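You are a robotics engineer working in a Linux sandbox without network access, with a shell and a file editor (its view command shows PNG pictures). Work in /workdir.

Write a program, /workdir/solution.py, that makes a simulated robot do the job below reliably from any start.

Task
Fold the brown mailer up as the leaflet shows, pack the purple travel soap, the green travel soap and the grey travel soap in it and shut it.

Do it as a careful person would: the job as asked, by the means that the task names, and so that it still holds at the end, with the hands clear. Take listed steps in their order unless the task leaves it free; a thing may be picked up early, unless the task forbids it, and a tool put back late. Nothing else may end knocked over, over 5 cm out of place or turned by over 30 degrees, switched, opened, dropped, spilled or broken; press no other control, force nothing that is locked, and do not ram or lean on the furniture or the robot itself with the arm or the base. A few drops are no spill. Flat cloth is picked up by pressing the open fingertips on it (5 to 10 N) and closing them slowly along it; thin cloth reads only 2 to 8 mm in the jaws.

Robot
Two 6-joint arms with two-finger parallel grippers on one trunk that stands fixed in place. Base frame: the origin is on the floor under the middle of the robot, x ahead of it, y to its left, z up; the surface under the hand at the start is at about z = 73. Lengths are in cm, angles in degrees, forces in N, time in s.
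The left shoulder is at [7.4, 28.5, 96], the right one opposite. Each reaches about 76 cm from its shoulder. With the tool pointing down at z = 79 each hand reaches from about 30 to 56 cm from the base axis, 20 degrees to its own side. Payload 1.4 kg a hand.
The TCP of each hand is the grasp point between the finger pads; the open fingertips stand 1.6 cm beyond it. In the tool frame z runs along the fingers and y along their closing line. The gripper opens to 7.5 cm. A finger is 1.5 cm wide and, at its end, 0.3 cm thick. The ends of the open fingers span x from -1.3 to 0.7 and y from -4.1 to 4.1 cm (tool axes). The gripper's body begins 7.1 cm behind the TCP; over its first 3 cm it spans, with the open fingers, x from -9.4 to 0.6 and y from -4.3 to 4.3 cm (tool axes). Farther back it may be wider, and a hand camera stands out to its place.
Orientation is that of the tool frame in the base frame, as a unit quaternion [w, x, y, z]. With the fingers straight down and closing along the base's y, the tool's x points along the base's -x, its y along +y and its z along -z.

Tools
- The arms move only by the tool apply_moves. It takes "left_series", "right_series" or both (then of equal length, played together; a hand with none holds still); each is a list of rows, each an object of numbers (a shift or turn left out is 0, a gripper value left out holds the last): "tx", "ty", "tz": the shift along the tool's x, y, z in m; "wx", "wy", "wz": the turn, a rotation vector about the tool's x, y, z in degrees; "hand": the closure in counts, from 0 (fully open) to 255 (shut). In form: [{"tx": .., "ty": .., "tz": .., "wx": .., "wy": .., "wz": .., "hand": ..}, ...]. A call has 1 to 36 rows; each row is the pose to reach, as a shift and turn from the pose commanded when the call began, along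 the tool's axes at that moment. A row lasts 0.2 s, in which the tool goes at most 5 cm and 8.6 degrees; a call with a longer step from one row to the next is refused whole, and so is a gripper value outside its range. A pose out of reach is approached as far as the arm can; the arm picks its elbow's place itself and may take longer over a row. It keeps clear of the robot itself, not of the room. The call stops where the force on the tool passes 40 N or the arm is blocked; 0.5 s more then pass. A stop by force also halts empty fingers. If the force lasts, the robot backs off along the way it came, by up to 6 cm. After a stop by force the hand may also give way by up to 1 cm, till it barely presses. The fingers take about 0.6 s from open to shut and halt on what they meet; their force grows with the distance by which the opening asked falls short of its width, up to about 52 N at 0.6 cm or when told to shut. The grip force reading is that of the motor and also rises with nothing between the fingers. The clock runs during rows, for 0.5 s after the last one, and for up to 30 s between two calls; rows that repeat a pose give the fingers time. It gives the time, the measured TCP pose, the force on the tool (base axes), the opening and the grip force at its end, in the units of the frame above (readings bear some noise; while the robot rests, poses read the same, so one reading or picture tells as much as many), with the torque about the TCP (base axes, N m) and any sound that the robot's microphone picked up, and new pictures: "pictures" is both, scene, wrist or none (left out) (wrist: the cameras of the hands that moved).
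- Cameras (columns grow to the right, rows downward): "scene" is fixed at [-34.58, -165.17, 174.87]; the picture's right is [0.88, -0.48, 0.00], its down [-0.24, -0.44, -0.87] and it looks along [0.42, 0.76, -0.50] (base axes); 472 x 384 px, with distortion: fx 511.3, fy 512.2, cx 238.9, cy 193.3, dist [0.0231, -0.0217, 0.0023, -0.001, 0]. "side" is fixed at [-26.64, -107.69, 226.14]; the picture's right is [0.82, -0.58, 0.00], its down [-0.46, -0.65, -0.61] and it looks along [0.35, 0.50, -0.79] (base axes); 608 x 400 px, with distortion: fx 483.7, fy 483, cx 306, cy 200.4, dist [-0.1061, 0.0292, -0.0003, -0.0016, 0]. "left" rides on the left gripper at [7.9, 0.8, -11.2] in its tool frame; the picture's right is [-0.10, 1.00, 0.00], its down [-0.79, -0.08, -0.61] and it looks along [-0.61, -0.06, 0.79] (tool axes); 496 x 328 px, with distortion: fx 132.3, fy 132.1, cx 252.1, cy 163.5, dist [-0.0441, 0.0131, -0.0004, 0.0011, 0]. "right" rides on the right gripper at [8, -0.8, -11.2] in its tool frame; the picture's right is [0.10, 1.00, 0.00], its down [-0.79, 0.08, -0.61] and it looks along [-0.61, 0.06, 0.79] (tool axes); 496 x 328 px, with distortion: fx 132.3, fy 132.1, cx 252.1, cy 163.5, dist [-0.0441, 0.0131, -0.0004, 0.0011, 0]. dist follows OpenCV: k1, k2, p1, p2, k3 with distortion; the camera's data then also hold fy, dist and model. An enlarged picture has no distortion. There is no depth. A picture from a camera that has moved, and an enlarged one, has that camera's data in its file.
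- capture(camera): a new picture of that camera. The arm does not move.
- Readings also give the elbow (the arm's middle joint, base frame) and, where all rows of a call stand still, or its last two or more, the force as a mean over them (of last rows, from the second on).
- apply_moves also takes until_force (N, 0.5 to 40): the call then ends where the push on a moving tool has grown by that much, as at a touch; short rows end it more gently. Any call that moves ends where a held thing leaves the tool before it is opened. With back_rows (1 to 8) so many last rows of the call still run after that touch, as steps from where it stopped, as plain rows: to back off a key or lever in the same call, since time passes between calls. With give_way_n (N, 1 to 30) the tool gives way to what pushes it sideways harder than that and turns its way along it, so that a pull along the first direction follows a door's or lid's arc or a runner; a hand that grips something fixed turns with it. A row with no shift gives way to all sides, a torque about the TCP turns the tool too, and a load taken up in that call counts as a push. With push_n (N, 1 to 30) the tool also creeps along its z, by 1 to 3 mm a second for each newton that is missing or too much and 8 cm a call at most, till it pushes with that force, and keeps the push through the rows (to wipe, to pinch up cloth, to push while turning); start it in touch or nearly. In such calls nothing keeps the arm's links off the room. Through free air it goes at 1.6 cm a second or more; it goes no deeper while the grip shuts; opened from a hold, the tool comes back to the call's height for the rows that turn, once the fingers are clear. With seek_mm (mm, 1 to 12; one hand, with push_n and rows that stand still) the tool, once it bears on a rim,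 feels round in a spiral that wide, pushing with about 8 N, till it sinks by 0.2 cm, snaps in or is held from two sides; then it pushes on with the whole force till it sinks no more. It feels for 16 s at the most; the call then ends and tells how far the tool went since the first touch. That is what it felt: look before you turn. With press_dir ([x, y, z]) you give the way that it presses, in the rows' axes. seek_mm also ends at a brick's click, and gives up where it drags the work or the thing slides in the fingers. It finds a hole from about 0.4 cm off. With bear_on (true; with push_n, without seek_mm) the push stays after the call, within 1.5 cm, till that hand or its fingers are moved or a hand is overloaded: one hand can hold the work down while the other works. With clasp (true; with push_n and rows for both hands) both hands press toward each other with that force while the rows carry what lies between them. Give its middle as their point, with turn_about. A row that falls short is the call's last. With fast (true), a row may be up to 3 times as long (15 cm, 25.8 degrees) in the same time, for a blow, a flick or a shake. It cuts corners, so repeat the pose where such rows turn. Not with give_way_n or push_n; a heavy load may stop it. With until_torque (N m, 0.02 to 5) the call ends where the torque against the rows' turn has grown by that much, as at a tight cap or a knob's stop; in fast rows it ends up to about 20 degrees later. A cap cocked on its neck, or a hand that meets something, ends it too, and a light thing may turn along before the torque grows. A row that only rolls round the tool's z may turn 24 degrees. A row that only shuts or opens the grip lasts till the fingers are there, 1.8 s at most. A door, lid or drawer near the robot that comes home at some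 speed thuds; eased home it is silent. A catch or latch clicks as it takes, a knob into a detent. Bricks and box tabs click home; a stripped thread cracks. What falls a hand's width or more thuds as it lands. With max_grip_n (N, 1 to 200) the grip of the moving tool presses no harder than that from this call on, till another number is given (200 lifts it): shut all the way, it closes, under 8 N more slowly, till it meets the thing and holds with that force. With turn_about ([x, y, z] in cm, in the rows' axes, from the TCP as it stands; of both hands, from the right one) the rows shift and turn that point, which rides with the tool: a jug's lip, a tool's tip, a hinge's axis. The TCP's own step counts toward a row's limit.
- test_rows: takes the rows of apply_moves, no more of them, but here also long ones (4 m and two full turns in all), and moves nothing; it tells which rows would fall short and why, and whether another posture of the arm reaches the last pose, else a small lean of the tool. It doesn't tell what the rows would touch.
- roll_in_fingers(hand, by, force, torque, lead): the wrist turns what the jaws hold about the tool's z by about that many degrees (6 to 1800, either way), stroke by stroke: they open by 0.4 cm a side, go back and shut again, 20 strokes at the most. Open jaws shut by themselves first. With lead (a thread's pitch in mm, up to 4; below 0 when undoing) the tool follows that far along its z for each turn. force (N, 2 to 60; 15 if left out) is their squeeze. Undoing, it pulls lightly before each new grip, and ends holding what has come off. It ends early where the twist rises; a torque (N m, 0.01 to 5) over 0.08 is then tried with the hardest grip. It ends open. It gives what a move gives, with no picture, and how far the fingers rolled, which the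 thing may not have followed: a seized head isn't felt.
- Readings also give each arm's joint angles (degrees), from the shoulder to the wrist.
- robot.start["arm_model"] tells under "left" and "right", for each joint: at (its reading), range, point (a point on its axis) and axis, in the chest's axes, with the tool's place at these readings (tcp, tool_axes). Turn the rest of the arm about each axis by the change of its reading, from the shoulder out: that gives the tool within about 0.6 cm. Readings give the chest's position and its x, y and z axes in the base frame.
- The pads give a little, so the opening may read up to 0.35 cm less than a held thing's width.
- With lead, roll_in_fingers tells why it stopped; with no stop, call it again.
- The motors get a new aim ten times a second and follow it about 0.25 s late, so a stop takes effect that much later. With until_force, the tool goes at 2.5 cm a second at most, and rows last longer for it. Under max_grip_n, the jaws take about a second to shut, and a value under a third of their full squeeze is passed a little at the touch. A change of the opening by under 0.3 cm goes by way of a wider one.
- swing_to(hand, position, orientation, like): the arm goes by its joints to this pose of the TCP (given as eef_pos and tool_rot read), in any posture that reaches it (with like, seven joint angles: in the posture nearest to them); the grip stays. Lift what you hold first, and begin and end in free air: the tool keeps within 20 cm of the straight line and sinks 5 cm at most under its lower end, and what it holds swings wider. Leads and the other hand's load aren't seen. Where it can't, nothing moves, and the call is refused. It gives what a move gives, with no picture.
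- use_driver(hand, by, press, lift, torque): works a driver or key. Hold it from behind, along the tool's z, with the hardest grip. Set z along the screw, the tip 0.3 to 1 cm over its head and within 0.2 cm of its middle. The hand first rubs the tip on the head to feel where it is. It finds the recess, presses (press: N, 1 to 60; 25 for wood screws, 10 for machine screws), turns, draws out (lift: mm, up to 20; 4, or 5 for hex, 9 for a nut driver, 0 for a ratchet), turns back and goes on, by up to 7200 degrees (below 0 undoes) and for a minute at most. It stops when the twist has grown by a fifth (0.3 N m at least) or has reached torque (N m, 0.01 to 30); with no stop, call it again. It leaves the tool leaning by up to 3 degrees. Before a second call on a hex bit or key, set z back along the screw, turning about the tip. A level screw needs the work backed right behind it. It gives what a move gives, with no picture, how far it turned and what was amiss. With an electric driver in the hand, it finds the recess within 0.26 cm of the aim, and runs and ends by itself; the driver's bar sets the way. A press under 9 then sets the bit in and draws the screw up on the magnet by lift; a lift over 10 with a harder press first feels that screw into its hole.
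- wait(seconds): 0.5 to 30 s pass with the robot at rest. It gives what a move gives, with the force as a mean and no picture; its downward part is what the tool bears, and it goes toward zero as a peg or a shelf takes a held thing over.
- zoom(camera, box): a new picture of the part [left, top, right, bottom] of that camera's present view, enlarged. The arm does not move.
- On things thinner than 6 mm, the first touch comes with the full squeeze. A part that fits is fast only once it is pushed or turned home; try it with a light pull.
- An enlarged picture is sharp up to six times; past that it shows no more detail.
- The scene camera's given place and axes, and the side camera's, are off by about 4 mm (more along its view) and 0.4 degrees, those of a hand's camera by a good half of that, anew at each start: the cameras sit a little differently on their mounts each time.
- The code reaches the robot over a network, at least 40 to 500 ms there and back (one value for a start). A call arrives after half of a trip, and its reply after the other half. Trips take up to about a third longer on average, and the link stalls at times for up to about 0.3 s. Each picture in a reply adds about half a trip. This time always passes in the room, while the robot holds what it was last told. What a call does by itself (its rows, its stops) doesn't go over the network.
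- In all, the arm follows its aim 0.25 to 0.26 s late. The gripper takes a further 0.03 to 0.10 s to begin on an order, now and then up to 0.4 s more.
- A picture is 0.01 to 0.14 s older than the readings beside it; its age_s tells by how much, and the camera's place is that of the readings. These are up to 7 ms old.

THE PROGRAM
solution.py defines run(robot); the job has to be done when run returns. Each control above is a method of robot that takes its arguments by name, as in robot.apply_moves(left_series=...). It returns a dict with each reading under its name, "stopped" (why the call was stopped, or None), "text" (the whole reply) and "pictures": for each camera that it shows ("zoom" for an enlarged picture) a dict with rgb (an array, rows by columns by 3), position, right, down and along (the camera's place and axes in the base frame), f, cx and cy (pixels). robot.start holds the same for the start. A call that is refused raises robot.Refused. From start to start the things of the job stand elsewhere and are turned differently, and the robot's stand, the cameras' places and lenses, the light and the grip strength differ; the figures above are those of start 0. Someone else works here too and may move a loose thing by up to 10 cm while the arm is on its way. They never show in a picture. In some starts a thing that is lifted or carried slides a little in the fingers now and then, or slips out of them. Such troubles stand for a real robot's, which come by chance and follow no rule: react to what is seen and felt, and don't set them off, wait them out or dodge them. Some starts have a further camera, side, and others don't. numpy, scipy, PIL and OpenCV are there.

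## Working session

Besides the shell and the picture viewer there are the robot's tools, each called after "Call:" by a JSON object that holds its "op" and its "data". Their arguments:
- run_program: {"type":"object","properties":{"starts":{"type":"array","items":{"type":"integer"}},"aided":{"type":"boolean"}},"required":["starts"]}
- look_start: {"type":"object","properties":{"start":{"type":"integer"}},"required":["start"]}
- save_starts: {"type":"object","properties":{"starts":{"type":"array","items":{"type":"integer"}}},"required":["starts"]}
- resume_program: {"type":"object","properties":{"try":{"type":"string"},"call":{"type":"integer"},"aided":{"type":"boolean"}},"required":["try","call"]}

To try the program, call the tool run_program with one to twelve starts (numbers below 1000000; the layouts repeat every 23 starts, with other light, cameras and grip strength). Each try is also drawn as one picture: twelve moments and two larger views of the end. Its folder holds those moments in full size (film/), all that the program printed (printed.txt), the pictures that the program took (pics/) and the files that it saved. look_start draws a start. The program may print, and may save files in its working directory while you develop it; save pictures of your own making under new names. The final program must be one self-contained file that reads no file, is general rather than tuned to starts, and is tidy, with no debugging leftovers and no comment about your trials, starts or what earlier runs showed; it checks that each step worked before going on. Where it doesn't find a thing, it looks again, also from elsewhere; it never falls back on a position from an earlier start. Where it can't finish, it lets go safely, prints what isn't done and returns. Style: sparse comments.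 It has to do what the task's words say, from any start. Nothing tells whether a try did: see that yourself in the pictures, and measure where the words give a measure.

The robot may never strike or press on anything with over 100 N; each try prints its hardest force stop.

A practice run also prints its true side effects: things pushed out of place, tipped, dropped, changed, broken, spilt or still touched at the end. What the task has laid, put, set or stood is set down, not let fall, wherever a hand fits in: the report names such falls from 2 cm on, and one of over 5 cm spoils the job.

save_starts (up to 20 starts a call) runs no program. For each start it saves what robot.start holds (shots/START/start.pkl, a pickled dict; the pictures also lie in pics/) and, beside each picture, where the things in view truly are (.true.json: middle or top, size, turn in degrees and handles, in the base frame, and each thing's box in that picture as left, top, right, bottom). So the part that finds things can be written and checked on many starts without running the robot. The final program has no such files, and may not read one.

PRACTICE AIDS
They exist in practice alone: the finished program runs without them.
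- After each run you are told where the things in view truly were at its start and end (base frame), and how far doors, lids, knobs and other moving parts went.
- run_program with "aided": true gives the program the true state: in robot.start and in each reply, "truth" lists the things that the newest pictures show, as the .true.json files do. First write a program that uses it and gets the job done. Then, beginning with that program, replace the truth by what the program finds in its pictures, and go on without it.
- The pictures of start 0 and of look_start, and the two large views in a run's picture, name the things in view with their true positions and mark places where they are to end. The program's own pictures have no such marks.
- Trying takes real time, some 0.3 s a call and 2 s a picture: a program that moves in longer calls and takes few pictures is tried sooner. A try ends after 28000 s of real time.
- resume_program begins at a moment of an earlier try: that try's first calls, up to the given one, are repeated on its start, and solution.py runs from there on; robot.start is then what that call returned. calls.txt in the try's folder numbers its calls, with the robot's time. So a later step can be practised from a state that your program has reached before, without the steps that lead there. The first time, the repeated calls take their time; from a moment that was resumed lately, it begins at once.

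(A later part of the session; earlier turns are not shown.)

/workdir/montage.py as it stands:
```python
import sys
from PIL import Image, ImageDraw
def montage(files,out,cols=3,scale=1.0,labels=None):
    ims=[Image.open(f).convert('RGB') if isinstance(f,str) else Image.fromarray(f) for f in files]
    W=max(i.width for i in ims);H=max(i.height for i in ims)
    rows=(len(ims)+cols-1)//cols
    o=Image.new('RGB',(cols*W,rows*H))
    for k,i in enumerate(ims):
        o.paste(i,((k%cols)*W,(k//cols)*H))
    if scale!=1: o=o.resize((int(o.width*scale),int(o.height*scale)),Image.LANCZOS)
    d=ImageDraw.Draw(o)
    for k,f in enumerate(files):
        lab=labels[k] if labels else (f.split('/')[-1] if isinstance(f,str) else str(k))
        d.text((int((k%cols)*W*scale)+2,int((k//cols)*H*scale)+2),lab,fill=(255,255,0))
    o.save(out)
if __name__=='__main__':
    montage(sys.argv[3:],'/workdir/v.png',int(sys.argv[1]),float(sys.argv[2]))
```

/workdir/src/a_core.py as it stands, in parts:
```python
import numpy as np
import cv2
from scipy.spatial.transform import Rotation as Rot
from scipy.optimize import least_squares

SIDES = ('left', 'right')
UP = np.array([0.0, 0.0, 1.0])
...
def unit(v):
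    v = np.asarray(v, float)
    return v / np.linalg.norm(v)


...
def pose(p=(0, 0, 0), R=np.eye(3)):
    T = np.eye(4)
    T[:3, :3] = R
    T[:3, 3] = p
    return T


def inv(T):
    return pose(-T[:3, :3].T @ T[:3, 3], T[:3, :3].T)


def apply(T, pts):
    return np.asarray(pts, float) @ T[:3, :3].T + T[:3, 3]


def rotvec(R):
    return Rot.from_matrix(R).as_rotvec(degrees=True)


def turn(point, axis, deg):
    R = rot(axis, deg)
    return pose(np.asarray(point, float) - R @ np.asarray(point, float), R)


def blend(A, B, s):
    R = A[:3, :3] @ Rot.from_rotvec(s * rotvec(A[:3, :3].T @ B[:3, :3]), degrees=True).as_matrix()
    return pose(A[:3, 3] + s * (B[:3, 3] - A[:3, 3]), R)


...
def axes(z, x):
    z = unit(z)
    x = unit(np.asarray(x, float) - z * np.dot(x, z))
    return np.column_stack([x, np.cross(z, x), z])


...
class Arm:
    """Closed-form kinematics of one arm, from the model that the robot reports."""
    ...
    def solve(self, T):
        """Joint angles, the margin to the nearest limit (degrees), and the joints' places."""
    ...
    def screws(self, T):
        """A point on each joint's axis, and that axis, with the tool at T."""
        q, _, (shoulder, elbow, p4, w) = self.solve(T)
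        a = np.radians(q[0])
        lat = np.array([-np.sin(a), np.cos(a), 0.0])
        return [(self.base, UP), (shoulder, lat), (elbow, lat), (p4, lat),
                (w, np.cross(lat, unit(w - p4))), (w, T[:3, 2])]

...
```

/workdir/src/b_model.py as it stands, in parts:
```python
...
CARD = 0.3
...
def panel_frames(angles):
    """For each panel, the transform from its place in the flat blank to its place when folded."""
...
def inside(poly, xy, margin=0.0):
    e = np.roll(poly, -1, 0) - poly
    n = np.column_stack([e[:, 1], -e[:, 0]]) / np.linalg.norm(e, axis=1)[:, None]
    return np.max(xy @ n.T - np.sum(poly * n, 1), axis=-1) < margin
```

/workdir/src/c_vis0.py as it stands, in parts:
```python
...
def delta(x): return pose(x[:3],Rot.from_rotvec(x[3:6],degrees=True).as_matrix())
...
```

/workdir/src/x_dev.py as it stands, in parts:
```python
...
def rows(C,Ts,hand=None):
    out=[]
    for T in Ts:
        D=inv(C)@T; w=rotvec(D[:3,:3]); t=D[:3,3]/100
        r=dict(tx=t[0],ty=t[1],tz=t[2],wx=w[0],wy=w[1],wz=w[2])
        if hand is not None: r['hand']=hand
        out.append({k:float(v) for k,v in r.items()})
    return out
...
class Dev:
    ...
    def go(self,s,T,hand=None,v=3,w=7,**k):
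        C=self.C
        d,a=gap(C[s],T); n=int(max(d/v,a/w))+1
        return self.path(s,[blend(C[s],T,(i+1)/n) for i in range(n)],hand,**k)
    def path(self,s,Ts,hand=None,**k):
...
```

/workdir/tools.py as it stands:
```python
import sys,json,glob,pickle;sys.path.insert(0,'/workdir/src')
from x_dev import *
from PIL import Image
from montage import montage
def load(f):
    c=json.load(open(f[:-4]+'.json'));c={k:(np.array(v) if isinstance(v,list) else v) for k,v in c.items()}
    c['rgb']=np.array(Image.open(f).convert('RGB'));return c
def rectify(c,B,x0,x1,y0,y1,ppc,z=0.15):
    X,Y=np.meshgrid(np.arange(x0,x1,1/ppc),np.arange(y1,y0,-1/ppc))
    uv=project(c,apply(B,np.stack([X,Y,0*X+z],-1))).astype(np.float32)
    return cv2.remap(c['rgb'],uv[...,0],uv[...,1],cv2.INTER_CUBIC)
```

View /workdir/v.png

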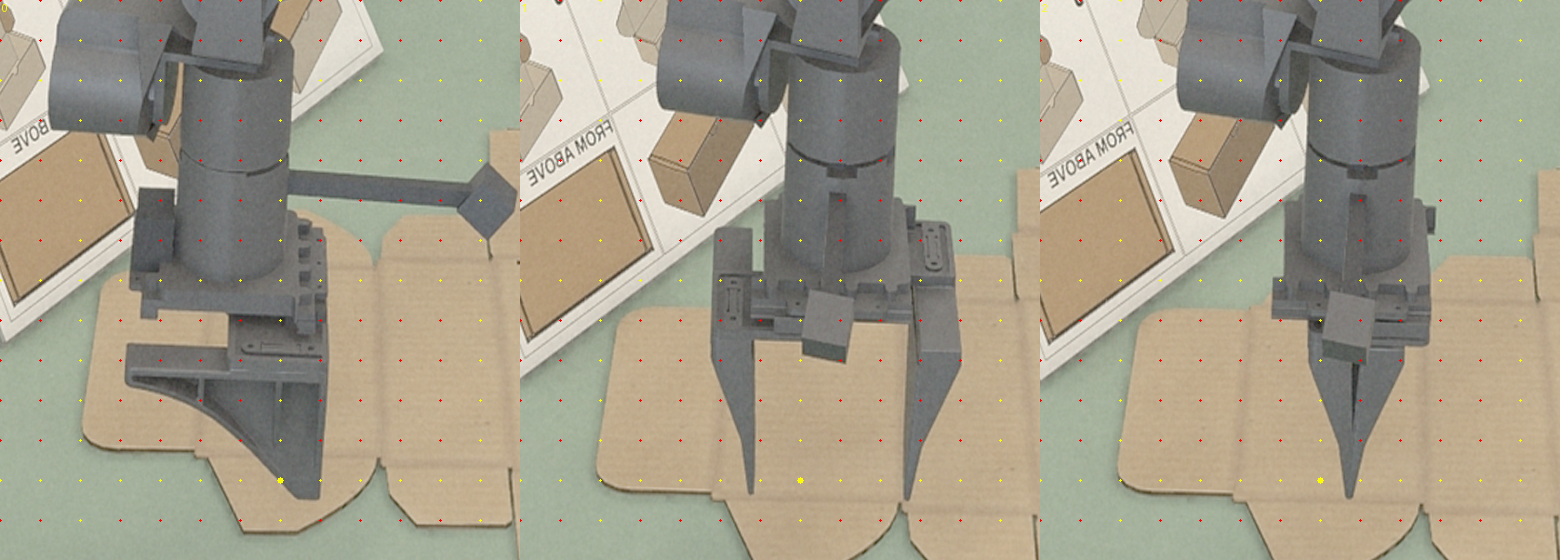

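```bash
cd /workdir; cat > solution.py <<'EOF'
import sys,os,pickle
sys.path.insert(0,'/workdir/src')
from c_vis0 import *
from x_dev import *
def run(robot):
    d=Dev(robot);A={s:Arm(robot.start,s) for s in SIDES}
    rng=np.random.default_rng(0);out=[]
    def sample(lo,hi,n,tag):
        k=0
        while k<n:
            p=rng.uniform(lo,hi);z=unit([rng.uniform(-.4,1.2),rng.uniform(-.6,1.8),-1]);a=rng.uniform(0,6.28)
            T=pose(p,axes(z,[np.cos(a),np.sin(a),0]))
            if min(A['right'].solve(blend(d.C['right'],T,s))[1] for s in (.25,.5,.75,1))<4: continue
            k+=1
            r=robot.test_rows(right_series=rows(d.C['right'],[T]))
            out.append((tag,d.C['left'],d.C['right'],T,r['text']))
    d.go('left',pose([30,42,95],axes(-UP,[-1,0,0])))
    d.go('right',pose([40,-12,82],axes(-UP,[-1,0,0])))
    sample([15,-30,75],[36,8,86],300,'body')
    d.go('right',pose([38,-24,82],axes([0,.5,-1],[-1,0,0])))
    for z,x in (([0,-.5,-1],[-1,0,0]),([0.3,-1,-1],[0,-1,0]),([0,0,-1],[-1,0,0])):
        T=pose([40,4,80],axes(z,x))
        if A['left'].solve(T)[1]<2: T=pose([40,4,80],axes(z,[0,1,0]))
        d.go('left',T)
        sample([32,-16,76],[48,2,86],130,'arm')
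    pickle.dump(out,open('samples.pkl','wb'))
EOF
```

```text
(no output)
```

Call:
{"op": "run_program", "data": {"starts": [14], "aided": true}}

```text
start 14: the program ran to its end; ended at 90 s after 696 calls; force stops 0; side effects: none; picture: runs/027_start14/film.png
truly, at the start (base frame, cm): brown mailer middle [46.9, -2.9, 73.1], turned -85.0 degrees; travel soap middle [42.4, 25.9, 73.9], turned 11.0 degrees; brown mailer inside top [47.3, -2.8, 73.3], turned -85.0 degrees; travel soap middle [54.5, 37.3, 73.9], turned 102.0 degrees; travel soap middle [49.8, -45.8, 73.9], turned -98.0 degrees; brown mailer left front ear middle [36.9, 8.7, 73.1], turned to -0.0 degrees (shut 90.0, open 0.0); brown mailer left wall top middle [45.2, 15.0, 73.1], turned to 0.0 degrees (shut 90.0, open 0.0); brown mailer left inner wall middle [44.9, 19.0, 73.1], turned to 0.0 degrees (shut 90.0, open 0.0); brown mailer left outer wall middle [45.6, 11.1, 73.1], turned to -0.0 degrees (shut 90.0, open 0.0); brown mailer front wall middle [37.9, -3.7, 73.1], turned to -0.0 degrees (shut 90.0, open 0.0); brown mailer right front ear middle [39.1, -16.0, 73.1], turned to -0.0 degrees (shut 90.0, open 0.0); brown mailer left back ear middle [54.6, 10.3, 73.1], turned to 0.0 degrees (shut 90.0, open 0.0); brown mailer right outer wall middle [48.1, -16.8, 73.1], turned to -0.0 degrees (shut 90.0, open 0.0); brown mailer right wall top middle [48.5, -20.8, 73.1], turned to 0.0 degrees (shut 90.0, open 0.0); brown mailer right inner wall middle [48.8, -24.7, 73.1], turned to 0.0 degrees (shut 90.0, open 0.0); brown mailer back wall middle [55.9, -2.0, 73.1], turned to -0.0 degrees (shut 90.0, open 0.0)
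truly, at the end (base frame, cm): brown mailer middle [46.9, -2.9, 73.1], turned -85.0 degrees; travel soap middle [42.4, 25.9, 73.9], turned 11.0 degrees; brown mailer inside top [47.3, -2.8, 73.3], turned -85.0 degrees; travel soap middle [54.5, 37.3, 73.9], turned 102.0 degrees; travel soap middle [49.8, -45.8, 73.9], turned -98.0 degrees; brown mailer left front ear middle [36.9, 8.7, 73.1], turned to -0.0 degrees (shut 90.0, open 0.0); brown mailer front wall middle [37.9, -3.7, 73.1], turned to -0.0 degrees (shut 90.0, open 0.0); brown mailer left outer wall middle [45.6, 11.1, 73.1], turned to -0.0 degrees (shut 90.0, open 0.0); brown mailer right front ear middle [39.1, -16.0, 73.1], turned to -0.0 degrees (shut 90.0, open 0.0); brown mailer left wall top middle [45.2, 15.0, 73.1], turned to 0.0 degrees (shut 90.0, open 0.0); brown mailer right inner wall middle [48.8, -24.7, 73.1], turned to 0.0 degrees (shut 90.0, open 0.0); brown mailer right wall top middle [48.5, -20.8, 73.1], turned to 0.0 degrees (shut 90.0, open 0.0); brown mailer right outer wall middle [48.1, -16.8, 73.1], turned to -0.0 degrees (shut 90.0, open 0.0); brown mailer left inner wall middle [44.9, 19.0, 73.1], turned to 0.0 degrees (shut 90.0, open 0.0); brown mailer left back ear middle [54.6, 10.3, 73.1], turned to 0.0 degrees (shut 90.0, open 0.0); brown mailer back wall middle [55.9, -2.0, 73.1], turned to -0.0 degrees (shut 90.0, open 0.0)
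truly, parts that move: brown mailer left front ear turns from 90 (shut) to 0 (open) degrees: -0 at the start, -0 to -0 on the way, -0 at the end; brown mailer left wall top turns from 90 (shut) to 0 (open) degrees: 0 at the start, 0 to 0 on the way, 0 at the end; brown mailer left inner wall turns from 90 (shut) to 0 (open) degrees: 0 at the start, 0 to 0 on the way, 0 at the end; brown mailer left outer wall turns from 90 (shut) to 0 (open) degrees: -0 at the start, -0 to -0 on the way, -0 at the end; brown mailer front wall turns from 90 (shut) to 0 (open) degrees: -0 at the start, -0 to -0 on the way, -0 at the end; brown mailer right front ear turns from 90 (shut) to 0 (open) degrees: -0 at the start, -0 to -0 on the way, -0 at the end; brown mailer left back ear turns from 90 (shut) to 0 (open) degrees: 0 at the start, 0 to 0 on the way, 0 at the end; brown mailer right outer wall turns from 90 (shut) to 0 (open) degrees: -0 at the start, -0 to -0 on the way, -0 at the end
```

```bash
cd /workdir; cat runs/027*/log.txt; python3 -c "
import pickle,re,collections
o=pickle.load(open('runs/027_start14/samples.pkl','rb'))
c=collections.Counter((t[0],re.sub(r'-?[\d.]+','N',t[4])) for t in o)
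for k,v in c.most_common(14): print(v,k)
"
```

```text
left [30. 42. 95.] err [-0.12  0.   -0.01] [ 0.5  0.  -0. ] [-2.0, 0.5, -0.8] 7.49 None 2.6 []
right [ 40. -12.  82.] err [-0.25 -0.16  0.04] [0.  0.2 0.2] [-0.8, 1.0, 0.1] 7.49 None 4.4 []
right [ 38. -24.  82.] err [ 0.18 -0.05 -0.12] [-0.3 -0.3 -0.1] [1.3, 0.7, 0.2] 7.49 None 38.5 []
left [40.  4. 80.] err [-0.12  0.23  0.11] [0.3 0.  0.1] [-3.0, 0.8, 0.4] 7.49 None 42.1 []
left [40.  4. 80.] err [-0.02  0.07 -0.27] [0.2 0.6 0. ] [1.0, 0.4, -1.0] 7.49 None 59.2 []
left [40.  4. 80.] err [0.11 0.16 0.22] [-0.3  0.1  0.5] [-3.1, 1.6, 0.6] 7.49 None 76.5 []
335 ('arm', 'every row is in reach')
167 ('body', 'every row is in reach')
67 ('body', "right hand would fall short: row N (row N: the arm would meet the robot's body; short by N cm and N degrees; no clear posture reaches the last pose from here)")
66 ('body', "right hand would fall short: row N (row N: the arm would meet the robot's body; short by N cm and N degrees; no clear posture reaches the last pose from here; it does with the tool turned by [N, N, N] degrees about the base axes)")
46 ('arm', 'right hand would fall short: row N (row N: the arm would meet the other arm; short by N cm and N degrees; no clear posture reaches the last pose from here; it does with the tool turned by [N, N, N] degrees about the base axes)')
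5 ('arm', 'right hand would fall short: row N (row N: the arm would meet the other arm; short by N cm and N degrees; no clear posture reaches the last pose from here)')
4 ('arm', 'right hand would fall short: row N (row N: the arm would meet the other arm; short by N cm and N degrees; another posture of the arm reaches the last pose)')
```

```bash
cd /workdir; cat > src/c_shape.py <<'EOF'
from b_model import *


@lru_cache(maxsize=None)
def hand_spheres(width):
    """Spheres (x, y, z, radius) that fill the gripper, in the tool frame."""
    out = []
    for z in (1.4, 0.8, 0.1, -0.7, -1.6, -2.6, -3.8, -5.2, -6.6):
        r = np.interp(-z, [-1.6, 1.3, 5.3], [0.16, 0.38, 1.15])
        heel = np.interp(-z, [-1.6, 2.7, 4.2], [-0.45, -4.6, -9.2])
        for x in np.linspace(0.75 - r, heel + r, 2 + int((0.7 - heel - 2 * r) / (0.4 + r))):
            out += [(x, k * (width / 2 + r), z, r) for k in (1, -1)]
    out += [(x, y, -8.6, 1.4) for x in np.linspace(-8, -0.5, 5) for y in np.linspace(-2.9, 2.9, 4)]
    out += [(-4.4, 0, z, 3.0) for z in (-11, -13.5, -16, -18.5)] + [(-8, 0, -11.5, 1.6)]
    out += [(x, 0, -12, 0.9) for x in (-0.5, 1.2, 2.9, 4.6, 6.2)] + [(8.3, 0, -11.7, 2.2)]
    return np.array(out)


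def arm_spheres(arm, T, width):
    """Spheres that fill the hand and its arm, in the base frame, and the margin to the joint limits."""
    _, margin, (shoulder, elbow, p4, w) = arm.solve(T)
    hand = hand_spheres(round(float(width), 1))
    lat = np.cross(UP, unit((w - arm.base) * [1, 1, 0]))
    motor = np.cross(lat, unit(w - p4))
    links = [(*(w - d * motor), 3.2) for d in (4, 7)] + [(*p4, 3.8), (*(p4 + w) / 2, 3.5)]
    links += [(*(p4 + s * (elbow - p4)), 3.6) for s in np.linspace(0.15, 1, 6)]
    links += [(*(elbow + s * (shoulder - elbow)), 4.0) for s in (0.2, 0.4, 0.6)]
    return np.vstack([np.column_stack([apply(T, hand[:, :3]), hand[:, 3]]), links]), margin


def block_distance(spheres, low, high):
    d = np.maximum(low - spheres[:, :3], spheres[:, :3] - high)
    return np.linalg.norm(np.maximum(d, 0), axis=1) + np.minimum(d.max(1), 0) - spheres[:, 3]


def mutual_distance(a, b):
    return np.min(cdist(a[:, :3], b[:, :3]) - a[:, 3:] - b[:, 3])


def panel_distance(spheres, frame, outline):
    p = apply(inv(frame), spheres[:, :3])
    e = np.roll(outline, -1, 0) - outline
    d = p[:, None, :2] - outline
    t = np.clip(np.sum(d * e, 2) / np.sum(e * e, 1), 0, 1)
    side = np.linalg.norm(d - t[..., None] * e, axis=2).min(1) * ~inside(outline, p[:, :2])
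    return np.hypot(side, p[:, 2] - CARD / 2) - CARD / 2 - spheres[:, 3]
EOF
sed -i 's/^import numpy as np/from functools import lru_cache\nimport numpy as np/; s/^from scipy.optimize import least_squares/from scipy.optimize import least_squares\nfrom scipy.spatial.distance import cdist/' src/a_core.py
cat > g2.py <<'EOF'
from tools import *
from c_shape import *
import re
st=pickle.load(open('shots/14/start.pkl','rb'));A={s:Arm(st,s) for s in SIDES}
o=pickle.load(open('runs/027_start14/samples.pkl','rb'))
S=[];ok=[]
for tag,L,C,T,txt in o:
    if tag=='body': S.append(arm_spheres(A['right'],T,7.5)[0]);ok.append('every' in txt)
ok=np.array(ok);best=[]
for xs in np.arange(10,20,.5):
  for z1 in np.arange(86,96,1.):
    for z0 in np.arange(80,90,1.):
      if z0>=z1: continue
      d=np.array([block_distance(s[:-3],[-10,-40,z0],[xs,40,z1]).min() for s in S])
      for m in (0,1,2,3): best.append((((d>m)!=ok).sum(),xs,z0,z1,m))
best.sort();print(best[:8])
_,xs,z0,z1,m=best[0]
d=np.array([block_distance(s[:-3],[-10,-40,z0],[xs,40,z1]).min() for s in S]);print(np.sort(d[ok])[:15].round(1),np.sort(d[~ok])[-15:].round(1))
d=np.array([(mutual_distance(arm_spheres(A['right'],T,7.5)[0],arm_spheres(A['left'],L,7.5)[0]),'every' in txt) for tag,L,C,T,txt in o if tag=='arm'])
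print(np.sort(d[d[:,1]==1,0])[:25].round(1),np.sort(d[d[:,1]==0,0])[-25:].round(1))
EOF
python3 g2.py
```

```text
[(np.int64(8), np.float64(15.0), np.float64(80.0), np.float64(86.0), 1), (np.int64(8), np.float64(15.0), np.float64(81.0), np.float64(86.0), 1), (np.int64(8), np.float64(16.0), np.float64(80.0), np.float64(86.0), 0), (np.int64(8), np.float64(16.0), np.float64(80.0), np.float64(87.0), 0), (np.int64(9), np.float64(16.0), np.float64(81.0), np.float64(86.0), 0), (np.int64(9), np.float64(16.0), np.float64(81.0), np.float64(87.0), 0), (np.int64(9), np.float64(16.5), np.float64(81.0), np.float64(86.0), 0), (np.int64(10), np.float64(14.0), np.float64(81.0), np.float64(86.0), 2)]
[-0.3  0.1  0.4  0.9  1.   1.1  1.3  1.3  1.3  1.4  1.4  1.4  1.5  1.5  1.6] [0.3 0.3 0.4 0.4 0.5 0.6 0.8 0.8 0.8 0.8 0.9 0.9 1.  1.  2.5]
[-2.1 -1.9 -1.9 -1.8 -1.8 -1.8 -1.8 -1.7 -1.7 -1.6 -1.5 -1.5 -1.5 -1.4 -1.3 -1.3 -1.3 -1.3 -1.1 -1.1 -0.9 -0.9 -0.9 -0.9 -0.8] [-1.7 -1.6 -1.5 -1.5 -1.4 -1.3 -1.3 -1.3 -1.3 -1.3 -1.2 -1.2 -1.1 -1.1 -1.1 -1.  -0.9 -0.9 -0.7 -0.6 -0.4 -0.1  0.8  1.8  3. ]
```

```bash
cd /workdir; cat > design.py <<'EOF'
from tools import *
from c_shape import *
import itertools
st=pickle.load(open('/workdir/shots/14/start.pkl','rb'));A={s:Arm(st,s) for s in SIDES}
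SHELF=(np.array([-10,-40,80.5]),np.array([15.5,40,86.5]))
def BOX(x0,y0=0,yaw=0): return pose([x0,y0,73],rot(UP,yaw-90))
def at(p,R,tp=(0.15,0,1.5)): return pose(p,R)@pose(-np.array(tp))
def ev(side,B,T,w,ang={},skip=(),other=None,tipz=-0.5):
    S,m=arm_spheres(A[side],B@T,w);n=len(hand_spheres(round(float(w),1)))
    far=np.r_[hand_spheres(round(float(w),1))[:,2]<tipz,np.ones(len(S)-n,bool)]
    o=dict(joint=m/5,table=(S[far,2]-S[far,3]).min()-73,shelf=block_distance(S[:-3],*SHELF).min())
    F=panel_frames({**FLAT,**ang})
    for k in PANELS:
        if F[k][2,2]>0.99 and abs(F[k][2,3])<0.5: continue
        if k+'!' in skip: continue
        d=panel_distance(S,B@F[k],PANELS[k][3]);o[k]=d[far].min() if k in skip else d.min()
    if other is not None: o['other']=mutual_distance(S,other)+1
    return o
def worst(os_):
    o={}
    for x in os_:
        for k,v in x.items(): o[k]=min(o.get(k,99),v)
    return o
def fmt(o,lim=2.5): return ' '.join('%s %.1f'%(k,v) for k,v in sorted(o.items(),key=lambda t:t[1]) if v<lim or k=='joint')
def zdir(az,inc): return np.array([np.cos(np.radians(az))*np.cos(np.radians(inc)),np.sin(np.radians(az))*np.cos(np.radians(inc)),-np.sin(np.radians(inc))])
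EOF
cat > g3.py <<'EOF'
from design import *
def pry(side,x0,tipp,w0,w1,lean,cam,top,ang={}):
    res=[]
    for t in np.arange(0,top+1,10):
        R=rot([0,-1,0],t)@axes([0,lean,-1],[0,cam,0]);k=np.sign(R[0,1]);w=w1 if t else 7.5
        res.append(ev(side,BOX(x0),at(tipp,R,(0.4,-k*w/2,1.45)),w,ang,tipz=-2))
    return res
for name,tipp,w,x0s,ang in (('backear',[9,9,.3],6,(33,37,41,44),{}),('frontear',[9,-8,.3],6,(41,44),dict(back=88,lid=-15)),('flap',[18.4,0,.3],7.2,(34,41,44),dict(back=88,lid=-15,front=88,ear_fR=90,ear_bR=90))):
  for side in SIDES:
    for x0 in x0s:
        best=[]
        for lean in (-0.2,0,0.2,0.35,0.5,0.7,1):
            for cam in (-1,1):
                r=pry(side,x0,tipp,7.5,w,lean,cam,60,ang)
                n=0
                while n<len(r) and min(r[n].values())>0.7: n+=1
                best.append((n*10-10,round(min(worst(r[:max(n,1)]).values()),1),lean,cam,fmt(worst(r[:n+1]))))
        best.sort(reverse=True);print(name,side,x0,best[0],best[1][:4],best[2][:4])
EOF
python3 g3.py | sed 's/np.float64//g'
```

```text
backear left 33 (60, (1.0), 0.5, -1, 'table 1.0 joint 1.3') (60, (0.9), 0.7, -1) (50, (1.2), 1, -1)
backear left 37 (60, (0.9), 0.7, -1, 'table 0.9 joint 1.3') (50, (1.2), 1, -1) (-10, (-0.6), 0.5, -1)
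backear left 41 (50, (1.2), 1, -1, 'table 0.7 joint 1.6') (-10, (-0.6), 0.7, -1) (-10, (-2.3), 0.5, 1)
backear left 44 (-10, (0.2), 1, -1, 'joint 0.2 table 1.8') (-10, (-2.1), 0.7, -1) (-10, (-2.8), 0.5, 1)
backear right 33 (60, (0.9), 0.7, -1, 'table 0.9 joint 3.6') (50, (1.7), 0.35, -1) (50, (1.6), 0.5, -1)
backear right 37 (60, (0.9), 0.7, -1, 'table 0.9 joint 2.2') (50, (1.6), 0.5, -1) (50, (1.2), 1, -1)
backear right 41 (50, (1.4), 0.7, -1, 'joint 0.6 table 0.9') (50, (1.2), 1, -1) (40, (2.1), 0.5, -1)
backear right 44 (50, (1.4), 0.7, -1, 'joint -0.7 table 0.9') (50, (1.2), 1, -1) (30, (2.5), 0.5, -1)
frontear left 41 (60, (1.1), 0.35, -1, 'table 1.1 joint 3.6') (60, (1.1), 0.2, -1) (60, (1.0), 0.5, -1)
frontear left 44 (60, (1.1), 0.35, -1, 'table 1.1 joint 2.4') (60, (1.0), 0.5, -1) (60, (0.9), 0.7, -1)
frontear right 41 (60, (1.0), 0.5, -1, 'table 1.0 joint 1.1 shelf 2.4') (60, (0.9), 0.7, -1) (50, (1.7), 0.35, -1)
frontear right 44 (60, (1.0), 0.5, -1, 'joint 1.0 table 1.0') (60, (0.9), 0.7, -1) (50, (1.7), 0.35, -1)
flap left 34 (-10, (0.1), 1, -1, 'joint 0.1 table 1.8') (-10, (-0.2), 0.5, 1) (-10, (-0.6), 0.7, 1)
flap left 41 (-10, (-1.0), 0.7, 1, 'joint -1.0 table -0.6') (-10, (-1.6), 1, -1) (-10, (-1.8), 0.5, 1)
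flap left 44 (-10, (-1.8), 0.7, 1, 'joint -1.8 table -0.6') (-10, (-2.2), 1, 1) (-10, (-2.5), 1, -1)
flap right 34 (30, (1.6), 1, -1, 'ear_fR 0.1 ear_bR 0.2 table 1.6 front 1.6 shelf 2.0 joint 2.2') (30, (1.4), 0.7, -1) (20, (0.7), 0.5, -1)
flap right 41 (30, (1.6), 1, -1, 'ear_fR 0.1 ear_bR 0.2 table 1.6 front 1.6 joint 5.2') (30, (1.4), 0.7, -1) (20, (0.7), 0.5, -1)
flap right 44 (30, (1.6), 1, -1, 'ear_fR 0.1 ear_bR 0.2 table 1.6 front 1.6 joint 6.6') (30, (1.4), 0.7, -1) (20, (0.7), 0.5, -1)
```

```bash
cd /workdir; cat cal2.py fitk.py | head -90; ls runs/006*; sed -n 1,40p runs/006_start9/solution.py
```

```text
from tools import *
from c_vis0 import *
for run in ('006_start11','006_start9'):
    st,B,log=pickle.load(open(f'runs/{run}/log.pkl','rb'))
    out=pickle.load(open(f'{run}.cal','rb'))
    for side in SIDES:
        A=Arm(st,side)
        O=[o for o in out if o[0]==side and o[5]>60]
        def jaxes(M):
            q,_,P=A.solve(M);a=np.radians(q[0]);lat=np.array([-np.sin(a),np.cos(a),0]);al=unit(P[3]-P[2])
            return [(A.base,UP),(P[0],lat),(P[1],lat),(P[2],lat),(P[3],np.cross(lat,al)),(P[3],M[:3,2])]
        J=[jaxes(o[3]) for o in O]
        c0=pose([40,0,75])
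        def model(x,kind,M,j):
            T=M
            if 'j' in kind:
                for (p,a),d in list(zip(j,x[12:18]))[::-1]: T=turn(p,a,d)@T
            if 'g' in kind:
                for (p,a),d in list(zip(j,x[18:22]))[1:][::-1]: T=turn(p,a,d*np.cross(j[4][0]-p,-UP)@a/30)@T
            if 'b' in kind: T=c0@delta(x[:6])@inv(c0)@T
            if 'p' in kind: T=c0@delta(np.r_[x[:3],0,0,x[5]])@inv(c0)@T
            if 't' in kind: T=T@delta(x[6:12])
            return T
        for kind in ('b','bt','pt','ptj','ptjg'):
            def f(x):
                r=[]
                for o,j in zip(O,J):
                    T=model(x,kind,o[3],j);r.append(np.r_[T[:3,3]-o[4][:3,3],0.2*rotvec(T[:3,:3]@o[4][:3,:3].T)])
                return np.r_[np.ravel(r),x*0.02]
            r=least_squares(f,np.zeros(22));e=r.fun[:-22].reshape(-1,6)
            print(run,side,kind,'rms',(e.std(0)*[1,1,1,5,5,5]).round(2),r.x.round(2) if kind in('ptjg',) else '')
        print('  meas-cmd rms',np.std([o[3][:3,3]-o[7][:3,3] for o in O],0).round(2))
from tools import *
st=pickle.load(open('shots/14/start.pkl','rb'))
f=open('runs/013_start14/moves.pkl','rb');L=[]
while True:
    try:L.append(pickle.load(f))
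    except EOFError:break
D=[];Tq=[]
for s,T,r in L:
    A=Arm(st,s);M=read_pose(r,s)
    dq=A.solve(M)[0]-A.solve(T)[0]
    F=np.array(r[s+'_ft_force']);m=np.array(r[s+'_wrist_torque'])
    tau=np.array([a@(np.cross(M[:3,3]-p,F)/100+m) for p,a in A.screws(M)])
    D.append(np.radians(dq));Tq.append(tau)
    if len(D)<9: print(s,dq.round(1),tau.round(2))
D=np.array(D);Tq=np.array(Tq)
k=(D*Tq).sum(0)/(D*D).sum(0);print(k.round(1),(Tq-D*k).std(0).round(2)); print(np.degrees(np.median(abs(D),0)).round(2))
runs/006_start11:
calls.txt
film
film.png
log.pkl
pics
printed.txt
solution.py

runs/006_start9:
calls.txt
film
film.png
log.pkl
pics
printed.txt
solution.py
import sys,os,pickle
sys.path.insert(0,'/workdir/src')
from c_vis0 import *
from x_dev import *
def run(robot):
    d=Dev(robot); B=true_box(robot.start['truth'])
    D=axes([0,0,-1],[-1,0,0]); rng=np.random.default_rng(1)
    log=[]
    park={'left':pose([28,45,98],D),'right':pose([28,-45,98],D)}
    d.go('left',park['left'])
    for s in ('right','left'):
        A=Arm(robot.start,s);n=0
        while n<22:
            p=apply(B,[rng.uniform(-12,12),rng.uniform(-8,10),rng.uniform(6,16)])
            o=unit((p-A.base)*[1,1,0])
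            R=rot(np.cross(UP,o),rng.uniform(-40,5))@rot(o,rng.uniform(-30,30))@rot(UP,rng.uniform(-90,90))@axes(-UP,-o)
            T=pose(p,R)
            if min(A.solve(blend(d.C[s],T,u))[1] for u in np.linspace(0.1,1,10))<5 or apply(T,[8,0,-11])[2]<83: continue
            n+=1
            r=d.go(s,T,hand=255 if n%4 else 0)
            z=robot.zoom(camera=s,box=[99,10,397,207])['pictures']['zoom']
            log.append((s,T,{k:v for k,v in r.items() if k!='pictures'},z))
        d.go(s,park[s])
    pickle.dump((robot.start,B,log),open('log.pkl','wb'))
```

```bash
cd /workdir; python3 cal2.py
```

```text
006_start11 left b rms [0.47 0.53 0.17 1.31 1.6  0.56] 
006_start11 left bt rms [0.1  0.17 0.1  0.15 0.24 0.18] 
006_start11 left pt rms [0.1  0.15 0.16 0.38 0.59 0.35] 
006_start11 left ptj rms [0.08 0.13 0.09 0.19 0.21 0.25] 
006_start11 left ptjg rms [0.08 0.09 0.09 0.22 0.17 0.25] [-0.38 -1.07 -0.49 -0.    0.   -1.82  0.11 -0.31  0.07  0.06 -0.09 -2.77  1.85 -1.5   0.82  0.61 -0.96 -2.8  -0.    0.79  0.07  3.04]
  meas-cmd rms [0.11 0.15 0.2 ]
006_start11 right b rms [0.2  0.47 0.33 0.91 0.87 0.35] 
006_start11 right bt rms [0.19 0.28 0.31 0.38 0.75 0.37] 
006_start11 right pt rms [0.17 0.31 0.22 0.69 1.39 0.47] 
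006_start11 right ptj rms [0.08 0.19 0.09 0.22 0.23 0.17] 
006_start11 right ptjg rms [0.05 0.15 0.08 0.29 0.32 0.17] [-0.03  1.73 -0.94  0.    0.    2.36 -0.02  0.18 -0.37 -0.14 -0.39  1.51 -1.74 -3.52  1.28  2.69  2.64  1.52 -0.    1.59 -0.17  3.41]
  meas-cmd rms [0.22 0.33 0.28]
006_start9 left b rms [0.18 0.21 0.08 0.59 0.51 0.2 ] 
006_start9 left bt rms [0.13 0.16 0.09 0.2  0.17 0.21] 
006_start9 left pt rms [0.12 0.16 0.11 0.39 0.35 0.27] 
006_start9 left ptj rms [0.12 0.14 0.08 0.16 0.16 0.21] 
006_start9 left ptjg rms [0.09 0.12 0.09 0.2  0.16 0.21] [-0.04 -0.92 -0.15  0.    0.   -0.85 -0.03 -0.08  0.    0.33 -0.16  1.19  1.64  0.03  0.04  0.12  0.2   1.18  0.   -0.03  1.05  3.27]
  meas-cmd rms [0.14 0.15 0.21]
006_start9 right b rms [0.15 0.2  0.39 0.42 0.78 0.69] 
006_start9 right bt rms [0.08 0.14 0.31 0.38 0.79 0.37] 
006_start9 right pt rms [0.08 0.13 0.25 0.63 1.14 0.48] 
006_start9 right ptj rms [0.09 0.16 0.11 0.25 0.19 0.17] 
006_start9 right ptjg rms [0.06 0.11 0.1  0.24 0.36 0.17] [-1.64  1.23 -1.05  0.   -0.    2.29  0.17 -0.12 -0.47 -0.29 -0.21  0.77 -2.95 -4.35  1.86 -1.03 -2.    0.75 -0.    1.9  -1.11  0.31]
  meas-cmd rms [0.16 0.13 0.2 ]
```

```bash
cd /workdir; cat > cal3.py <<'EOF'
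from tools import *
from c_vis0 import *
print(sorted({t['foot_top_z'][0] for s in range(40) for t in json.load(open(f'shots/{s}/pics/000_scene.true.json'))['things'] if 'foot_top_z' in t}))
res={}
for run in ('006_start11','006_start9'):
    st,B,log=pickle.load(open(f'runs/{run}/log.pkl','rb'))
    out=pickle.load(open(f'{run}.cal','rb'))
    for side in SIDES:
        A=Arm(st,side)
        O=[o for o in out if o[0]==side and o[5]>60]
        c0=pose([40,0,75])
        def torques(M):
            q,_,P=A.solve(M);S=A.screws(M)
            masses=[(1.2,(P[0]+P[1])/2,1),(1.0,(P[1]+P[2])/2,2),(0.45,(P[2]+P[3])/2,3),(0.4,P[3],4),(0.75,apply(M,[-4,0,-9.5]),5)]
            return np.array([sum(m*9.81*np.cross(c-p,-UP)@a/100 for m,c,l in masses if l>=i) for i,(p,a) in enumerate(S)])
        G=[torques(o[3]) for o in O];J=[A.screws(o[3]) for o in O]
        D=[np.radians(A.solve(o[7])[0]-A.solve(o[3])[0]) for o in O]
        Q=[np.radians(A.solve(o[3])[0]) for o in O];Qm=np.mean(Q,0)
        def model(x,kind,M,j,g,dq,q):
            T=M;d=x[12:18].copy()
            if 'g' in kind: d+=x[18:24]*g/[1,5,5,1,.5,.5]
            if 's' in kind: d+=x[24:30]*np.tanh(g/0.05)*.3
            if 'd' in kind: d+=x[30:36]*np.tanh(dq/0.003)*.3
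            if 'q' in kind: d+=x[36:42]*(q-Qm)*.5
            for (p,a),e in list(zip(j,d))[::-1]: T=turn(p,a,e)@T
            T=c0@delta(np.r_[x[:2],x[2]*('z' in kind),0,0,x[5]]*.1)@inv(c0)@T
            return T@delta(x[6:12]*.2)
        for kind in ('','g','s','gs','gd','gq','gz'):
            def f(x,idx):
                r=[]
                for i in idx:
                    o=O[i];T=model(x,kind,o[3],J[i],G[i],D[i],Q[i]);r.append(np.r_[T[:3,3]-o[4][:3,3],0.3*rotvec(T[:3,:3]@o[4][:3,:3].T)])
                return np.r_[np.ravel(r),x*0.07]
            n=len(O);x0=np.zeros(42);r0=f(x0,range(n));Jm=np.array([f(x0+np.eye(42)[k]*.1,range(n))-r0 for k in range(42)]).T/.1
            e=[]
            for i in range(n):
                keep=np.ones(len(r0),bool);keep[6*i:6*i+6]=False
                x=-np.linalg.lstsq(Jm[keep],r0[keep],rcond=None)[0];e.append((r0+Jm@x)[~keep])
            e=np.array(e)
            print(run,side,kind,'loo',(np.sqrt((e**2).mean(0))*[1,1,1,3.3,3.3,3.3]).round(2),x[6:24].round(1) if kind=='g' else '')
EOF
python3 cal3.py
```

```text
[73.0]
006_start11 left  loo [0.11 0.16 0.11 0.23 0.27 0.28] 
006_start11 left g loo [0.1  0.13 0.12 0.25 0.18 0.29] [ 0.5 -0.7  1.2  0.4 -0.5 -1.   0.3  0.1 -0.   0.2 -1.1 -5.2 -0.   0.1  0.4  0.7  0.1  0.3]
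006_start11 left s loo [0.11 0.16 0.11 0.23 0.25 0.29] 
006_start11 left gs loo [0.1  0.13 0.12 0.24 0.18 0.29] 
006_start11 left gd loo [0.09 0.13 0.12 0.24 0.21 0.27] 
006_start11 left gq loo [0.1  0.09 0.12 0.23 0.18 0.35] 
006_start11 left gz loo [0.1  0.13 0.12 0.25 0.18 0.29] 
006_start11 right  loo [0.1  0.25 0.1  0.21 0.24 0.18] 
006_start11 right g loo [0.08 0.23 0.11 0.26 0.24 0.19] [ 0.1  0.5 -0.3 -0.5 -1.5  0.5  0.2 -0.6 -0.2  1.4  2.6  2.6 -0.   0.1  1.2  0.5  0.5 -0.1]
006_start11 right s loo [0.1  0.25 0.1  0.22 0.25 0.18] 
006_start11 right gs loo [0.08 0.23 0.11 0.26 0.27 0.19] 
006_start11 right gd loo [0.08 0.24 0.11 0.31 0.26 0.17] 
006_start11 right gq loo [0.08 0.16 0.12 0.26 0.26 0.28] 
006_start11 right gz loo [0.08 0.23 0.1  0.26 0.24 0.19] 
006_start9 left  loo [0.14 0.17 0.09 0.18 0.17 0.23] 
006_start9 left g loo [0.11 0.15 0.1  0.23 0.18 0.23] [-0.1 -0.7  0.5  1.8 -0.7  0.5  0.7  0.6 -0.2  0.3  0.1  2.2  0.  -0.1  0.3  0.7  0.1  0. ]
006_start9 left s loo [0.14 0.17 0.09 0.19 0.17 0.23] 
006_start9 left gs loo [0.12 0.16 0.1  0.22 0.18 0.24] 
006_start9 left gd loo [0.11 0.16 0.09 0.2  0.16 0.2 ] 
006_start9 left gq loo [0.12 0.14 0.1  0.21 0.17 0.27] 
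006_start9 left gz loo [0.11 0.15 0.1  0.23 0.18 0.23] 
006_start9 right  loo [0.12 0.18 0.13 0.24 0.26 0.19] 
006_start9 right g loo [0.08 0.16 0.12 0.25 0.32 0.22] [ 1.  -0.7 -1.1 -1.2 -1.1  0.3 -0.6 -1.9  1.  -2.6 -2.   1.3  0.   0.4  0.8 -0.1  0.7 -0.1]
006_start9 right s loo [0.13 0.18 0.14 0.22 0.26 0.2 ] 
006_start9 right gs loo [0.09 0.16 0.12 0.25 0.34 0.22] 
006_start9 right gd loo [0.09 0.14 0.13 0.28 0.32 0.22] 
006_start9 right gq loo [0.07 0.13 0.13 0.24 0.29 0.22] 
006_start9 right gz loo [0.08 0.15 0.12 0.25 0.33 0.21] 
```

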